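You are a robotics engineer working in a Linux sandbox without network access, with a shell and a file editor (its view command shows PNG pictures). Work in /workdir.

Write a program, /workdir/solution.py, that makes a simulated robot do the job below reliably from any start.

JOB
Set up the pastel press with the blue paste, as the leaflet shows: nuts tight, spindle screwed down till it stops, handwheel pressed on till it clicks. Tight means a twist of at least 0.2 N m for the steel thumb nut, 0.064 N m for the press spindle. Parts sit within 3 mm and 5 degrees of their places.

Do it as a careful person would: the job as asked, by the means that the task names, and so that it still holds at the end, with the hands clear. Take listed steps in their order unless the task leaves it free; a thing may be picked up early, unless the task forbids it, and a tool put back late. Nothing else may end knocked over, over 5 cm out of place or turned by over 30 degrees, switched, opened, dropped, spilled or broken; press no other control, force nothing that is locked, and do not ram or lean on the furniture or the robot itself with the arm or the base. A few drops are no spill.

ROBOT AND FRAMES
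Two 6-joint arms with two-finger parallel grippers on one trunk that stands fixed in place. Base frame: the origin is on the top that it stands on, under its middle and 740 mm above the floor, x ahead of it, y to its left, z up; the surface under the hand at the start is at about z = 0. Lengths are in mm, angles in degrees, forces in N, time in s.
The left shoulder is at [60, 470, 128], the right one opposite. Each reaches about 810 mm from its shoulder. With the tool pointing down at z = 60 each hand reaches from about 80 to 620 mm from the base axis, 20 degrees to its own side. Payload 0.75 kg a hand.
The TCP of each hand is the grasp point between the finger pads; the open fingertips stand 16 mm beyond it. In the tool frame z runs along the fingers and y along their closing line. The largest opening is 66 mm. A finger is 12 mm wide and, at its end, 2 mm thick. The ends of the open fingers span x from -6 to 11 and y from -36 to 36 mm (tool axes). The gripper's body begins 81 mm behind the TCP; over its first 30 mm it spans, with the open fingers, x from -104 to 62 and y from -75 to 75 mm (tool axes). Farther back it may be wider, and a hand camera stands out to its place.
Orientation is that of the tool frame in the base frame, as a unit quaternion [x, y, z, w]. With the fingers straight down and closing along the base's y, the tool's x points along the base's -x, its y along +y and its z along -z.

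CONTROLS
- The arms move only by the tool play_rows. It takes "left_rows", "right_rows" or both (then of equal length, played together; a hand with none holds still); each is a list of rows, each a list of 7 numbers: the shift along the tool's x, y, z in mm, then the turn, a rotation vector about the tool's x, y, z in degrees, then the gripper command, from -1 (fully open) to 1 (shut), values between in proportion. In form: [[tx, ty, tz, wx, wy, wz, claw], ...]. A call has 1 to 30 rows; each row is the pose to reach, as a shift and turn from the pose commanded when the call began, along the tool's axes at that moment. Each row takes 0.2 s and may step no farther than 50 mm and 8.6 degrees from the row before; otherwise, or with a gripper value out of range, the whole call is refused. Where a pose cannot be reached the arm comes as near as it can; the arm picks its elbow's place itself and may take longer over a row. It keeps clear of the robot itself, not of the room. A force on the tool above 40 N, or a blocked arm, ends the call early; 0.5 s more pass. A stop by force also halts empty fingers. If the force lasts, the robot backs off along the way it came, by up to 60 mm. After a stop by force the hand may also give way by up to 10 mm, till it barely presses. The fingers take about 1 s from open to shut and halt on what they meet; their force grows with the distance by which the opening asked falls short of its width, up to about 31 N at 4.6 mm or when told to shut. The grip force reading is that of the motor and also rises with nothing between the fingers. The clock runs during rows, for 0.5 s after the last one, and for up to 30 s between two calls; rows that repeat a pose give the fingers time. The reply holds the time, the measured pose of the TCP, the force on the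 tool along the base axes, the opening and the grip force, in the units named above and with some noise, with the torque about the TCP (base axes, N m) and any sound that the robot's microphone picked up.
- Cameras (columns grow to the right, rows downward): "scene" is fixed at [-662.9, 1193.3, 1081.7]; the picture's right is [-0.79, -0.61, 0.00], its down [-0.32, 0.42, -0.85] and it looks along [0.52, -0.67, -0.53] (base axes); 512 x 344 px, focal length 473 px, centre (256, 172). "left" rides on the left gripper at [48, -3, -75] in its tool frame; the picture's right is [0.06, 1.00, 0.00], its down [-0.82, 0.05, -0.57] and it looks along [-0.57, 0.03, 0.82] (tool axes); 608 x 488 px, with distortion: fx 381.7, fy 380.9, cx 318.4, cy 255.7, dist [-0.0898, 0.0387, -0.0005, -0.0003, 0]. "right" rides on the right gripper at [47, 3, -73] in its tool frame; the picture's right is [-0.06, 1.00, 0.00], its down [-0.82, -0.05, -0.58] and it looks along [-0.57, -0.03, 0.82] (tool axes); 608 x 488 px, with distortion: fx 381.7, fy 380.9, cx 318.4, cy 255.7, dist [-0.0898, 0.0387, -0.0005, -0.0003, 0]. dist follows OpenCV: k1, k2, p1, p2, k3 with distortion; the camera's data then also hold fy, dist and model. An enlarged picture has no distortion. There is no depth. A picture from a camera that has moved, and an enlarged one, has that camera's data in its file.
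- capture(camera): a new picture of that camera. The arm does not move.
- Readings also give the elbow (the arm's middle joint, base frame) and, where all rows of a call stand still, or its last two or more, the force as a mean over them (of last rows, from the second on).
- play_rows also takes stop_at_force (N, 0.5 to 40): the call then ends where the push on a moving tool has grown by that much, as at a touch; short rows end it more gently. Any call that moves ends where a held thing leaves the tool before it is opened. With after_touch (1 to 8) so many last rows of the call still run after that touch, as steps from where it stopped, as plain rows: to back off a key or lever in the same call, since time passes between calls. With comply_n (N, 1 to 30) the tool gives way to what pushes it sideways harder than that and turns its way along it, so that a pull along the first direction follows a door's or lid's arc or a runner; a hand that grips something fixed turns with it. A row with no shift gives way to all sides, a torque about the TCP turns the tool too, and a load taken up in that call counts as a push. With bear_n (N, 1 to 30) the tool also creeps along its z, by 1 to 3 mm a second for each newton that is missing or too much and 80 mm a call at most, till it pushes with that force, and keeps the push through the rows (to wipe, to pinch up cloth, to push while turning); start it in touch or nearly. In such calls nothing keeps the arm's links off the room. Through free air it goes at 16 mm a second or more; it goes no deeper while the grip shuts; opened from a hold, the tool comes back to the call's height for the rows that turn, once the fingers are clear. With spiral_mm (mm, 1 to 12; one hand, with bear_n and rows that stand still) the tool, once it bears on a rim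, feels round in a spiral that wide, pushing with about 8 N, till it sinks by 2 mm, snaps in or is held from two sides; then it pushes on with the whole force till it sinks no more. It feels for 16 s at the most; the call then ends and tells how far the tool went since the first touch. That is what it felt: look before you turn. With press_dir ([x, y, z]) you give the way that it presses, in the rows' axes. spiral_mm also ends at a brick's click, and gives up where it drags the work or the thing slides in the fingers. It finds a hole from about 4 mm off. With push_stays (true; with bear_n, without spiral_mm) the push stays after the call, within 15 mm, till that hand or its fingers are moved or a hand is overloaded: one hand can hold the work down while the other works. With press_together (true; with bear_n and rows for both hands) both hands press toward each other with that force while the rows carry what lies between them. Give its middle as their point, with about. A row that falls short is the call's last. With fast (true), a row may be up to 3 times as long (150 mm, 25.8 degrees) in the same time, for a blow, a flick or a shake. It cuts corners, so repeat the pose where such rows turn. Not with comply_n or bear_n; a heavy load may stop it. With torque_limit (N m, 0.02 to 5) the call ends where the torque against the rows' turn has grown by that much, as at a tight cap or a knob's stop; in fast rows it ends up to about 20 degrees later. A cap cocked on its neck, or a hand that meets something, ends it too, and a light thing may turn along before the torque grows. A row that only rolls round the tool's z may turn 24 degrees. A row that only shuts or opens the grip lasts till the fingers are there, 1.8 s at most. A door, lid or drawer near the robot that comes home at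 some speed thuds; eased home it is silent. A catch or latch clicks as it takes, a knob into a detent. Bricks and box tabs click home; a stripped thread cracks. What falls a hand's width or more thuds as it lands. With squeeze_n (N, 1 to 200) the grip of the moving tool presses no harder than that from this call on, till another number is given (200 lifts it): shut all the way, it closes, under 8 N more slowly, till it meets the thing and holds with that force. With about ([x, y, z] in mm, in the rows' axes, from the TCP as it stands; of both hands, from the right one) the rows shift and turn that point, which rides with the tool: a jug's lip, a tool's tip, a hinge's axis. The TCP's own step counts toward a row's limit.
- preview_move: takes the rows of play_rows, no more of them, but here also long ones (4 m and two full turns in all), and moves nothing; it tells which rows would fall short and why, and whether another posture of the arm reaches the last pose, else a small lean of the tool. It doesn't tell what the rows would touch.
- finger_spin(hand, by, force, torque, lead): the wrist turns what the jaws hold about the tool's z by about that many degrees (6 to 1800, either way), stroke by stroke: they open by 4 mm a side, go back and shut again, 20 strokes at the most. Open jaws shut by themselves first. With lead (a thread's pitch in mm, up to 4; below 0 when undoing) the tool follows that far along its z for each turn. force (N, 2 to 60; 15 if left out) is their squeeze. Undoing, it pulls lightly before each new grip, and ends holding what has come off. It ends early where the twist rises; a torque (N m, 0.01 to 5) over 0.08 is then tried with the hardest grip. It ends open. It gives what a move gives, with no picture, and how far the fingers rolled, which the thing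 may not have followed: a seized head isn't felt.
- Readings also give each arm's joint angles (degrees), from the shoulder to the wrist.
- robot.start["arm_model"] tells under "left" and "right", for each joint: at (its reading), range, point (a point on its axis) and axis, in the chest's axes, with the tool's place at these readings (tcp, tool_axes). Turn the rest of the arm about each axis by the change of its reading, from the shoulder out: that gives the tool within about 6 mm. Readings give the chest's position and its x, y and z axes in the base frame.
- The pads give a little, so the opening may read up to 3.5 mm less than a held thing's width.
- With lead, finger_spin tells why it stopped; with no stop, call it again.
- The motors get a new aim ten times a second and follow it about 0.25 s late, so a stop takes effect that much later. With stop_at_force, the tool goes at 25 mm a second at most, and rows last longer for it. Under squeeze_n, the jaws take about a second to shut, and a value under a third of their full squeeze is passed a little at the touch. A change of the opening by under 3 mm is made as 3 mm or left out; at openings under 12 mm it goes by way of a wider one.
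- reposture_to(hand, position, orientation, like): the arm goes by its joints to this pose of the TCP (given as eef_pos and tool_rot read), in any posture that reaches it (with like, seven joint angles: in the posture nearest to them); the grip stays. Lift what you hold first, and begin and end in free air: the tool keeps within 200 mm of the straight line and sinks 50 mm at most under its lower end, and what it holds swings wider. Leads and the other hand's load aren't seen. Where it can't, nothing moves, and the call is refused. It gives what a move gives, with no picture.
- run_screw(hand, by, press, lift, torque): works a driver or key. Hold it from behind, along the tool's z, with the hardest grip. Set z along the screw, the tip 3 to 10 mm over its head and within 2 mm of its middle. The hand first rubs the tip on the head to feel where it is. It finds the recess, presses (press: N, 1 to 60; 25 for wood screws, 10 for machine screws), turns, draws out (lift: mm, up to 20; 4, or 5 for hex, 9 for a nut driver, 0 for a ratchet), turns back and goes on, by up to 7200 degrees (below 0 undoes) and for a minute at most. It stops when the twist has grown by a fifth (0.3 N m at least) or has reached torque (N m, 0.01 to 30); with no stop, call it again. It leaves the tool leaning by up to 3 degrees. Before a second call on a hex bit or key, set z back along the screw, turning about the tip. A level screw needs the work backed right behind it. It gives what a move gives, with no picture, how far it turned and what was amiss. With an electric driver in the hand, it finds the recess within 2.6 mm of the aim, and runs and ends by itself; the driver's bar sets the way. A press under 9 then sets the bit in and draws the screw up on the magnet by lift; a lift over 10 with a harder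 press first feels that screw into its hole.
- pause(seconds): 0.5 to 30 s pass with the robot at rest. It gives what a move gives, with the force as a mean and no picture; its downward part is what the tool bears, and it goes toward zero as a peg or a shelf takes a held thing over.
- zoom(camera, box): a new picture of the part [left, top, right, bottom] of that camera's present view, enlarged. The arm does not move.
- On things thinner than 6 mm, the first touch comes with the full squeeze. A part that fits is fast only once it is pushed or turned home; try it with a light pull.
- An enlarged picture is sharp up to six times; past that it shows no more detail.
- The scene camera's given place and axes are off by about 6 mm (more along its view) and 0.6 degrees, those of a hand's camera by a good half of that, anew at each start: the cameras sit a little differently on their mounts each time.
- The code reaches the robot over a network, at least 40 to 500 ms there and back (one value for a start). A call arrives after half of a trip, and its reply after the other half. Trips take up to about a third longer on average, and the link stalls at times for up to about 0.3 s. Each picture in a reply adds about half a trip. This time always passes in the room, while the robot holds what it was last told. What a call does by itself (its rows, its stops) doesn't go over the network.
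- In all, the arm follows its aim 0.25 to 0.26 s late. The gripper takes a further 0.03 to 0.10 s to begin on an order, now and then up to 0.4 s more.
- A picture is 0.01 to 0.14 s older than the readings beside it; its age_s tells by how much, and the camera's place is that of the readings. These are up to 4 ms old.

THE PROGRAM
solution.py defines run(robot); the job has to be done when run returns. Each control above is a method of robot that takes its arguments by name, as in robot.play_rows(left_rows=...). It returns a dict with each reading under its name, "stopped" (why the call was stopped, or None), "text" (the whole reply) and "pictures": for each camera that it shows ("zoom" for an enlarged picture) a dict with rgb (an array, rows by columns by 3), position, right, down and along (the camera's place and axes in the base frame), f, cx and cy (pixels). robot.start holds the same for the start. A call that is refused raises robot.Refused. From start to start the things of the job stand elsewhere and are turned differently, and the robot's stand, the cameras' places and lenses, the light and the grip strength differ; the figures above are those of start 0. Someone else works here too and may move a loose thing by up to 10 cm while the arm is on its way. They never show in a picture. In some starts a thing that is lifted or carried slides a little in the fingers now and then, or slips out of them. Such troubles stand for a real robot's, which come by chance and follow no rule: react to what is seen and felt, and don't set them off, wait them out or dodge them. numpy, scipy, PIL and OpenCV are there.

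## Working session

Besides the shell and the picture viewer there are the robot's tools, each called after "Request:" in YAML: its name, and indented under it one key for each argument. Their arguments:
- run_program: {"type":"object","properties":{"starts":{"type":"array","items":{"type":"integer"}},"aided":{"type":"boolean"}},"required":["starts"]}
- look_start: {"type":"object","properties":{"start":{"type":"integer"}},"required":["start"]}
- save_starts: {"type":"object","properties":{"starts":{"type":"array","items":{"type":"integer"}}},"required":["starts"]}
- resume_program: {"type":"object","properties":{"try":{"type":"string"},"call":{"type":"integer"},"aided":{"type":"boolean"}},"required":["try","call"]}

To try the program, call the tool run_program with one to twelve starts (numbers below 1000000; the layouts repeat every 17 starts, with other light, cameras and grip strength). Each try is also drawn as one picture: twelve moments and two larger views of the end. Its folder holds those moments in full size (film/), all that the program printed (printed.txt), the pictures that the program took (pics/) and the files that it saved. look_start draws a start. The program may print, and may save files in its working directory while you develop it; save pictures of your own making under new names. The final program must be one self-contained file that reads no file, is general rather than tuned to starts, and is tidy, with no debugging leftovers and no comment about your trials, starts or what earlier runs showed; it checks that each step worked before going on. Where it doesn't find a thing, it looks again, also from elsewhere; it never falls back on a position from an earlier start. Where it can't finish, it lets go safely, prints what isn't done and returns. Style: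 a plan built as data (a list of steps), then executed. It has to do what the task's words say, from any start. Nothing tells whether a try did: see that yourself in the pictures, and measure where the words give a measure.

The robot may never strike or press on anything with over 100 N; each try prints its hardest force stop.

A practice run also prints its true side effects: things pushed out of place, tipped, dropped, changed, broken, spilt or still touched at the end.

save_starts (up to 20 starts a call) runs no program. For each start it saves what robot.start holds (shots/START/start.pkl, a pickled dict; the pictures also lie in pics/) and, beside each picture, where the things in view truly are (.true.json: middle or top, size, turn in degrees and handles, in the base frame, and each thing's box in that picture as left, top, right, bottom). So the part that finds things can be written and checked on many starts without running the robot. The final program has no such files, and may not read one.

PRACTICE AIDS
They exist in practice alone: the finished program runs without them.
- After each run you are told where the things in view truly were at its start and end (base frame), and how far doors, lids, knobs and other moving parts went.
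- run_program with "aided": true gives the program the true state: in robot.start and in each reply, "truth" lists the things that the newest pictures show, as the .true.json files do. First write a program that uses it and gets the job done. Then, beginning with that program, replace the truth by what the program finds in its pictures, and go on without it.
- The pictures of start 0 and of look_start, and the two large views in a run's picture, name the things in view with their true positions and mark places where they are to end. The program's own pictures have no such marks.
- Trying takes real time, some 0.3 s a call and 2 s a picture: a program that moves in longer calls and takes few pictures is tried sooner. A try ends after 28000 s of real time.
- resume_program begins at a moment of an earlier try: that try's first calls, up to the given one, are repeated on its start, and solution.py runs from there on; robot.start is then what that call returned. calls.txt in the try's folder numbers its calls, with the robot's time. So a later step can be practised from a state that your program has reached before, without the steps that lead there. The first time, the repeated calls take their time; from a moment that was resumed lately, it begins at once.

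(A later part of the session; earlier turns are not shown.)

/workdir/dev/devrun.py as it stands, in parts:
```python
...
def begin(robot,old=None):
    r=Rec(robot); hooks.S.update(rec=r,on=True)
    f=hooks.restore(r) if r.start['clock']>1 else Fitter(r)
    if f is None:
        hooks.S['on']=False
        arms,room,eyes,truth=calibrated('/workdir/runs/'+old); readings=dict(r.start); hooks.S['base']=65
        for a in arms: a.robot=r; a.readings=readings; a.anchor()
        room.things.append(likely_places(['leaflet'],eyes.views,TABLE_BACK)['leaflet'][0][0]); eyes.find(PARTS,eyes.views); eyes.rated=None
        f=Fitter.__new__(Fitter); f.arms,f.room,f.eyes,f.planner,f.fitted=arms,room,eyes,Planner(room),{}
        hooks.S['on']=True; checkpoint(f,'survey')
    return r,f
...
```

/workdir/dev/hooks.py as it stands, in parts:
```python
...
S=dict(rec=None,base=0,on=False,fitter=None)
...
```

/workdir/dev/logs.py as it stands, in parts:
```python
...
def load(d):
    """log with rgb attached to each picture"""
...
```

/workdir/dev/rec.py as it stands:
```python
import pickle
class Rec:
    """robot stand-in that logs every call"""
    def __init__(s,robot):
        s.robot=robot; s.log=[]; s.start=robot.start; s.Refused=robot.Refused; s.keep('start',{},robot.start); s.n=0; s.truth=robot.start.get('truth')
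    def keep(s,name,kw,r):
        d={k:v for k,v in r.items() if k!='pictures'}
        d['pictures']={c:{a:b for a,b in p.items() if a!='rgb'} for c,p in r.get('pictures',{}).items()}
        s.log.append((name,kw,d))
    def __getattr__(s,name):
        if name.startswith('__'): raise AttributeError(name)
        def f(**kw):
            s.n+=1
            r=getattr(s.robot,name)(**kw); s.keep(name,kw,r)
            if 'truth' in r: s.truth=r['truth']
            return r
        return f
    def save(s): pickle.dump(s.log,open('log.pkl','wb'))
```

View /workdir/tmp/a.png

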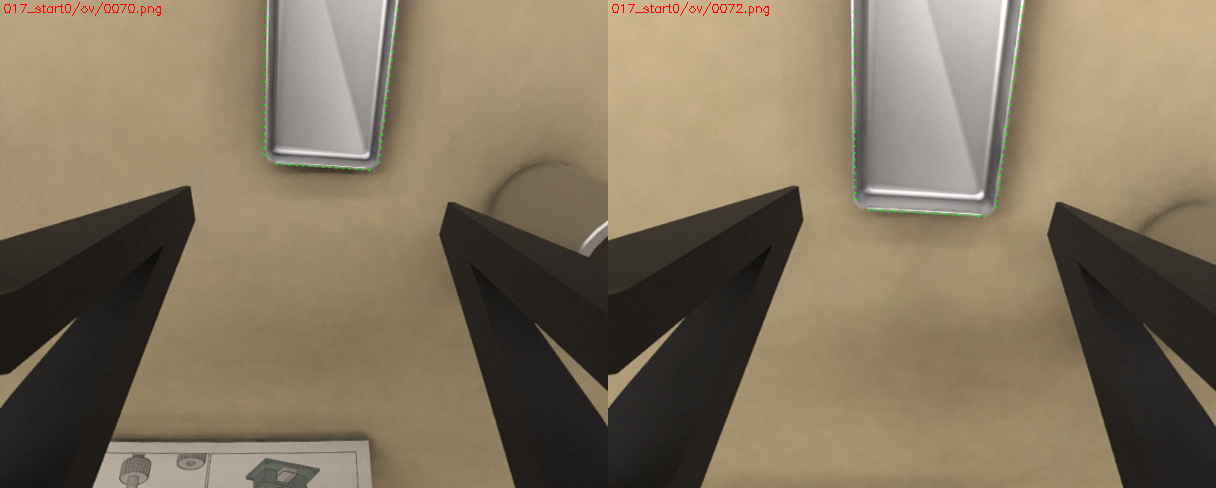

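```bash
cd /workdir && cat > tools/calls.py <<'E'
import pickle,sys,numpy as np,glob
np.set_printoptions(precision=1,suppress=True,linewidth=200)
d=glob.glob('/workdir/runs/%s*'%sys.argv[1])[0]
L=pickle.load(open(d+'/log.pkl','rb')); n=len(open(d+'/calls.txt').read().strip().split('\n')); base=n-(len(L)-1)
a=int(sys.argv[2]) if len(sys.argv)>2 else 0; b=int(sys.argv[3]) if len(sys.argv)>3 else 99999
for i,(name,kw,r) in enumerate(L):
    k=base+i
    if not a<=k<=b: continue
    side=kw.get('hand') or kw.get('camera') or ('left' if 'left_rows' in kw else 'right')
    extra=[l for l in r['text'].split('\n') if not l.startswith(('clock','left_','right_','chest')) and 'joints allow' not in l]
    if len(sys.argv)==2 and not (r['stopped'] or (extra and name not in('capture','start'))): continue
    if name in('capture','zoom'): print(k,name,side); continue
    rows=kw.get(side+'_rows',[])
    print(k,name,side,len(rows),np.array(rows[-1]) if rows else '',{x:y for x,y in kw.items() if 'rows' not in x and x not in('hand','position','orientation','like')},r['clock'],r[side+'_eef_pos'],'F',r[side+'_force'],'T',r[side+'_wrist_torque'],'w',r[side+'_width'],r[side+'_finger_force'],r['stopped'],extra)
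E
python3 tools/calls.py 017 74
```

```text
74 play_rows left 1 [-3.2 -1.6 -6.3  0.3 -0.8 -0.1 -1. ] {} 166.5 [229.9, 308.3, 17.8] F [-0.5, 0.2, -1.6] T [-0.04, -0.12, -0.03] w 66.1 0.1 None []
75 play_rows left 1 [-1.5  0.6 -1.6 -0.  -0.1 -0.1 -1. ] {} 167.5 [230.4, 307.7, 18.9] F [-1.6, 1.8, -2.6] T [-0.09, -0.14, 0.02] w 66.1 0.0 None []
76 play_rows left 1 [0. 0. 0. 0. 0. 0. 1.] {'squeeze_n': 200} 169.5 [230.9, 308.0, 19.5] F [-1.7, -0.4, 0.6] T [-0.06, -0.13, 0.02] w 50.2 30.1 None []
77 play_rows left 5 [  5.2   2.1 -39.4   0.   -1.   -0.5   1. ] {} 171.3 [232.0, 309.0, 55.1] F [0.1, -0.4, -3.6] T [-0.11, -0.09, 0.02] w 50.2 30.3 None []
78 play_rows left 17 [ 113.2 -123.9 -272.9   -4.5  -14.6   95.4    1. ] {} 176.6 [266.5, 286.0, 336.8] F [0.9, 0.2, -2.1] T [-0.09, -0.06, 0.0] w 17.1 0.1 stopped in row 12 (left hand): the held thing left the tool; the commanded pose is now the measured one ['heard: thud', 'stopped in row 12 (left hand): the held thing left the tool; the commanded pose is now the measured one']
```

View /workdir/runs/017_start0/film.png

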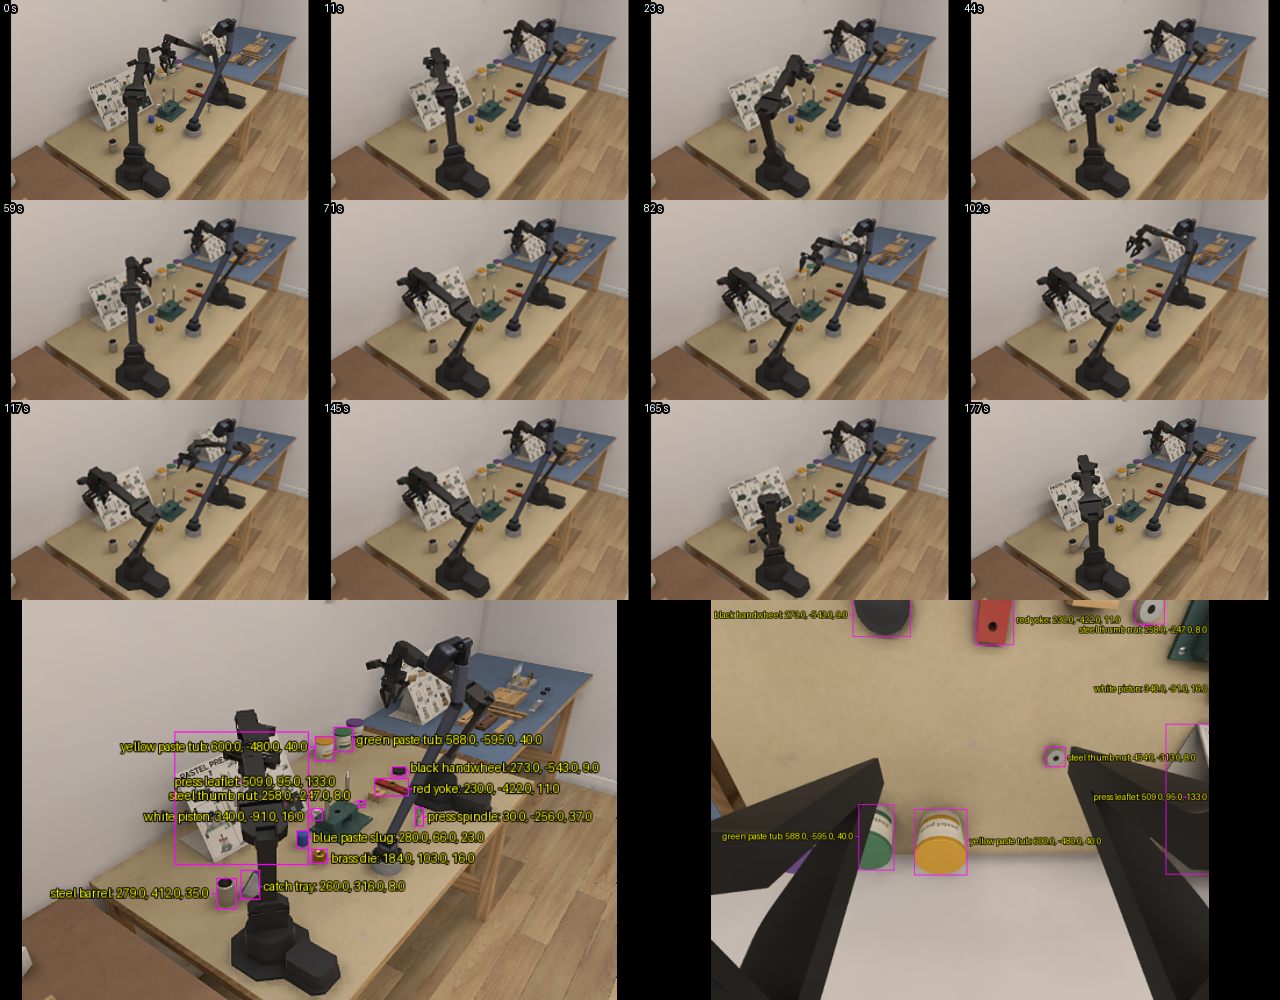

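```bash
cd /workdir && python3 - <<'E'
s=open('dev/devrun.py').read()
s=s.replace("        hooks.S['on']=False\n","        hooks.S['on']=False\n        old=min(['015_start%d'%k for k in (0,1,2,3,6,7,14,16)],key=lambda d:abs(float(open('/workdir/runs/'+d+'/calls.txt').read().split('\\n')[64].split()[1])-r.start['clock']))\n")
open('dev/devrun.py','w').write(s)
E
for k in 0 1 2 3 6 7 14 16; do sed -n 65p runs/015_start$k/calls.txt; done
```

```text
65 145.3 s play_rows
65 157.5 s play_rows
65 123.3 s play_rows
65 124.3 s play_rows
65 146.6 s play_rows
65 124.3 s play_rows
65 127.5 s play_rows
65 120.3 s play_rows
```

Request:
resume_program:
  try: "015_start3"
  call: 65
  aided: true

```text
start 3: the program ran to its end; ended at 239 s after 58 calls; force stops 0; side effects: press barrel is still touched; picture: runs/018_start3/film.png
truly, at the start (base frame, mm): catch tray middle [137.0, 252.0, 8.0], turned -53.0 degrees; brass die middle [189.0, 129.0, 16.0], turned 46.0 degrees; steel barrel middle [287.0, 160.0, 35.0], turned -122.0 degrees; blue paste slug middle [409.0, 13.0, 23.0], turned 131.0 degrees; white piston middle [403.0, 175.0, 16.0], turned 123.0 degrees; red yoke middle [546.0, -236.0, 11.0], turned 61.0 degrees; steel thumb nut middle [422.0, -103.0, 8.0], turned 39.0 degrees; steel thumb nut middle [351.0, -339.0, 8.0], turned 120.0 degrees; press spindle middle [240.0, -235.0, 37.0], turned 68.0 degrees; press leaflet middle [604.0, 204.0, 133.0], turned -93.0 degrees
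truly, at the end (base frame, mm): catch tray middle [285.0, -50.0, 16.0], turned -90.0 degrees; brass die middle [310.0, -51.0, 54.0], turned 46.0 degrees; steel barrel middle [285.0, 163.0, 61.0], turned -122.0 degrees; blue paste slug middle [409.0, 13.0, 23.0], turned 131.0 degrees; white piston middle [403.0, 175.0, 16.0], turned 123.0 degrees; red yoke middle [546.0, -236.0, 11.0], turned 61.0 degrees; steel thumb nut middle [422.0, -103.0, 8.0], turned 39.0 degrees; steel thumb nut middle [351.0, -339.0, 8.0], turned 120.0 degrees; press spindle middle [240.0, -235.0, 37.0], turned 68.0 degrees; black handwheel middle [171.0, -293.0, 9.0], turned 6.0 degrees; press leaflet middle [604.0, 204.0, 133.0], turned -93.0 degrees
```

```bash
cd /workdir; cat runs/018_start3/log.txt
```

```text
[68] CHECKPOINT survey 138.5
[68] STEP tray left 11.06 10.0
[70] sight tray 0.98 180 [ 0.35 -0.08 -1.45  0.2  -0.2  -0.23]
[72] sight tray 0.98 228 [-0.64 -0.47 -0.71  0.16 -0.21  0.01]
[73] at grasp [0.67 0.51 0.4 ] [ 0.52 -0.26 -0.61] [ 0.  -0.8  2.2]
[74] gripped 50.4 32.9 [-1.7 -0.6  9.7] None
[75] lifted 50.2 [-0.1 -0.8 -4.6] None
[76] hover [-0.84 -0.08 18.69 -0.09  0.16 -0.03] [-81.39  37.98  66.61   7.41  72.72 -81.92] [-1.2  7.2 -1.5]
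[77] held tray 0.61 290 [-0.5  -0.04  2.13  0.07  0.35  0.02] slid 0.97 [ 0.43 -0.47  0.66  0.09  4.08 -0.14]
[77] sight press 0.98 261 [-0.08  0.01  0.12  0.03 -0.21 -0.02]
[77] TRUTH catch tray [205.0, -50.0, 36.0] yaw -90.0 tilt 5 [24.0, 49.0] {}
[78] 8 above [ 0.34 -2.26 10.97 -0.42  0.07 -0.25] F [ 0.4 -0.3  0.6] T [0.11 0.09 0.02] w 50.2 32.3 None []
[79] 3 above [ 0.09  0.32  2.69 -0.32 -0.17  0.18] F [ 0.9 -1.6  1.5] T [ 0.07  0.07 -0.01] w 50.2 32.7 None []
[80] [0.46 0.37 0.41]
[80] settled [-0.01  0.46  0.37 -0.33 -0.15  0.17] F [ 0.1 -2.1  0.2] T [0.12 0.07 0.03] w 50.2 32.8 None []
[81] CHECKPOINT entry tray 160.5
[82] slide -50 [-52.43   1.5    1.46   0.57   0.11  -0.3 ] F [-1.2  6.5 -0.6] T [-0.06 -0.01 -0.11] w 50.2 32.4 None []
[83] TRUTH catch tray [230.0, -48.0, 18.0] yaw -90.0 tilt 1 [10.0, 27.0] {}
[84] slide -10 [-10.38   0.89   1.38   0.45   0.1   -0.17] F [-1.3  8.3 -0.9] T [-0.11  0.04 -0.02] w 50.2 32.3 None []
[85] TRUTH catch tray [272.0, -49.0, 18.0] yaw -90.0 tilt 1 [9.0, 27.0] {}
[86] slide 0 [-1.09  1.05  1.08  0.36  0.06 -0.24] F [-1.7  5.4 -0.7] T [0.05 0.03 0.01] w 50.2 32.9 None []
[87] TRUTH catch tray [281.0, -49.0, 18.0] yaw -90.0 tilt 1 [9.0, 27.0] {}
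[88] slide 6 [2.86 0.02 1.68 0.24 0.4  0.07] F [-5.   7.7  0.3] T [-0.09 -0.03  0.02] w 50.2 33.3 None []
[89] TRUTH catch tray [285.0, -49.0, 19.0] yaw -90.0 tilt 1 [10.0, 28.0] {}
[90] down [ 3.12 -0.73  0.62  0.05  0.07  0.04] F [ 1.2 -5.8 -0.1] T [0.07 0.09 0.01] w 50.2 32.5 None []
[91] held tray 0.43 285 [-0.12  0.04 -0.3   0.04  0.02  0.01] slid 0.66 [-3.02 -2.04  9.22  0.12  0.26 -0.02]
[91] TRUTH catch tray [285.0, -50.0, 17.0] yaw -90.0 tilt 1 [9.0, 26.0] {}
[92] opened [  7.86  -1.89 -10.53  -0.06   0.25   0.  ] F [ 0.6 -4.  -0.9] T [0.02 0.04 0.  ] w 59.2 0.0 None []
[93] left  F [ 0.   1.3 -2.8] T [-0.09 -0.01 -0.01] w 59.2 0.1 None []
[94] TRUTH catch tray [285.0, -50.0, 16.0] yaw -90.0 tilt 0 [8.0, 24.0] {}
[95] CHECKPOINT done tray 173.9
[95] STEP die left 39.2 58.0
[97] sight die 0.93 361 [-0.04 -0.34  0.04  0.01  0.08 -0.01]
[99] sight die 0.95 475 [-0.17 -0.18  0.18 -0.03  0.08 -0.  ]
[100] at grasp [0.22 0.13 0.24] [-0.14 -0.21 -0.02] [-0.2 -1.5  1.7]
[101] gripped 38.9 32.5 [-1.4 -1.   5.6] None
[102] lifted 38.9 [ 0.1  0.7 -5.2] None
[103] hover [-1.4   1.32 18.61 -0.47  0.45  0.41] [ -81.58   39.99   69.6    58.3    72.17 -101.27] [ 0.4 -2.4 -1.1]
[104] held die 0.83 657 [-0.13  0.28 -1.25  0.19  0.12 -0.31] slid 0.83 [-0.1   0.24 -1.25  0.24  0.15 -0.34]
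[104] sight press 0.93 295 [-0.29  0.05  0.04  0.02 -0.03 -0.06]
[104] TRUTH brass die [308.0, -49.0, 85.0] yaw 47.0 tilt 1 [68.0, 101.0] {}
[105] 8 above [-0.14 -0.25  7.19  0.1  -0.14 -0.23] F [-1.3  4.  -1.7] T [0.07 0.02 0.1 ] w 38.9 33.0 None []
[106] 3 above [ 1.07 -0.94  3.85 -0.11 -0.05 -0.21] F [-0.4 -0.5 -1.5] T [0.07 0.05 0.1 ] w 38.9 32.8 None []
[107] [0.43 0.61 0.17]
[107] settled [-0.35 -0.25  3.61 -0.14  0.06  0.08] F [ 0.2 -3.1 -3.3] T [-0.06  0.04 -0.07] w 38.9 33.0 None []
[108] CHECKPOINT entry die 210.2
[109] entered [-0.96 -0.16 -4.88 -0.1   0.1   0.32] F [-0.1 -0.8 -1.2] T [0.05 0.01 0.09] w 38.9 32.5 None []
[110] seated [-0.16 -0.47  0.42 -0.12  0.02  0.15] F [-0.2 -1.9  2.1] T [0.13 0.06 0.1 ] w 38.9 32.7 None []
[111] held die 0.84 658 [-0.02 -0.01  0.16  0.04 -0.06 -0.07] slid 0.85 [-0.03 -0.02  0.16  0.05 -0.08 -0.08]
[111] TRUTH brass die [310.0, -51.0, 54.0] yaw 46.0 tilt 0 [38.0, 70.0] {}
[112] opened [ 0.3  -0.62  0.53 -0.19 -0.15  0.12] F [-0.1  1.5  0.3] T [-0.03  0.04 -0.08] w 48.8 0.0 None []
[113] left  F [-0.5  0.  -4.2] T [-0.05 -0.03 -0.11] w 48.8 0.0 None []
[114] TRUTH brass die [310.0, -51.0, 54.0] yaw 46.0 tilt 0 [38.0, 70.0] {}
[115] CHECKPOINT done die 219.2
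[115] STEP barrel left 14.32 10.0
[117] sight barrel 0.84 154 [-0.2  -0.01  0.72  0.01 -0.    0.01]
[119] sight barrel 0.83 189 [-0.42 -1.65  0.52  0.   -0.02 -0.01]
[121] at grasp [0.52 0.13 0.44] [-0.25  0.44 -0.18] [0.9 0.1 2.6]
[122] gripped 49.6 33.0 [-0.2 -0.8  8. ] None
[123] lifted 49.6 [ 0.8  0.1 -6.6] None
[123] Traceback (most recent call last):
  File "solution.py", line 11, in run
    seat=f.bring(arm,step); truth(r,f,step.kind)
  File "/workdir/dev/prog.py", line 1346, in bring
    self.room.travel(arm, arm.model.joints_for(raised(entry, 16) @ inv(arm.hold)))
    ~~~~~~~~~~~~~~~~^^^^^^^^^^^^^^^^^^^^^^^^^^^^^^^^^^^^^^^^^^^^^^^^^^^^^^^^^^^^^^
  File "/workdir/dev/prog.py", line 954, in travel
    stops = self.route(arm, goal, margin)
  File "/workdir/dev/prog.py", line 949, in route
    raise Trouble(f'there is no clear way for the {arm.side} arm')
prog.Trouble: there is no clear way for the left arm
```

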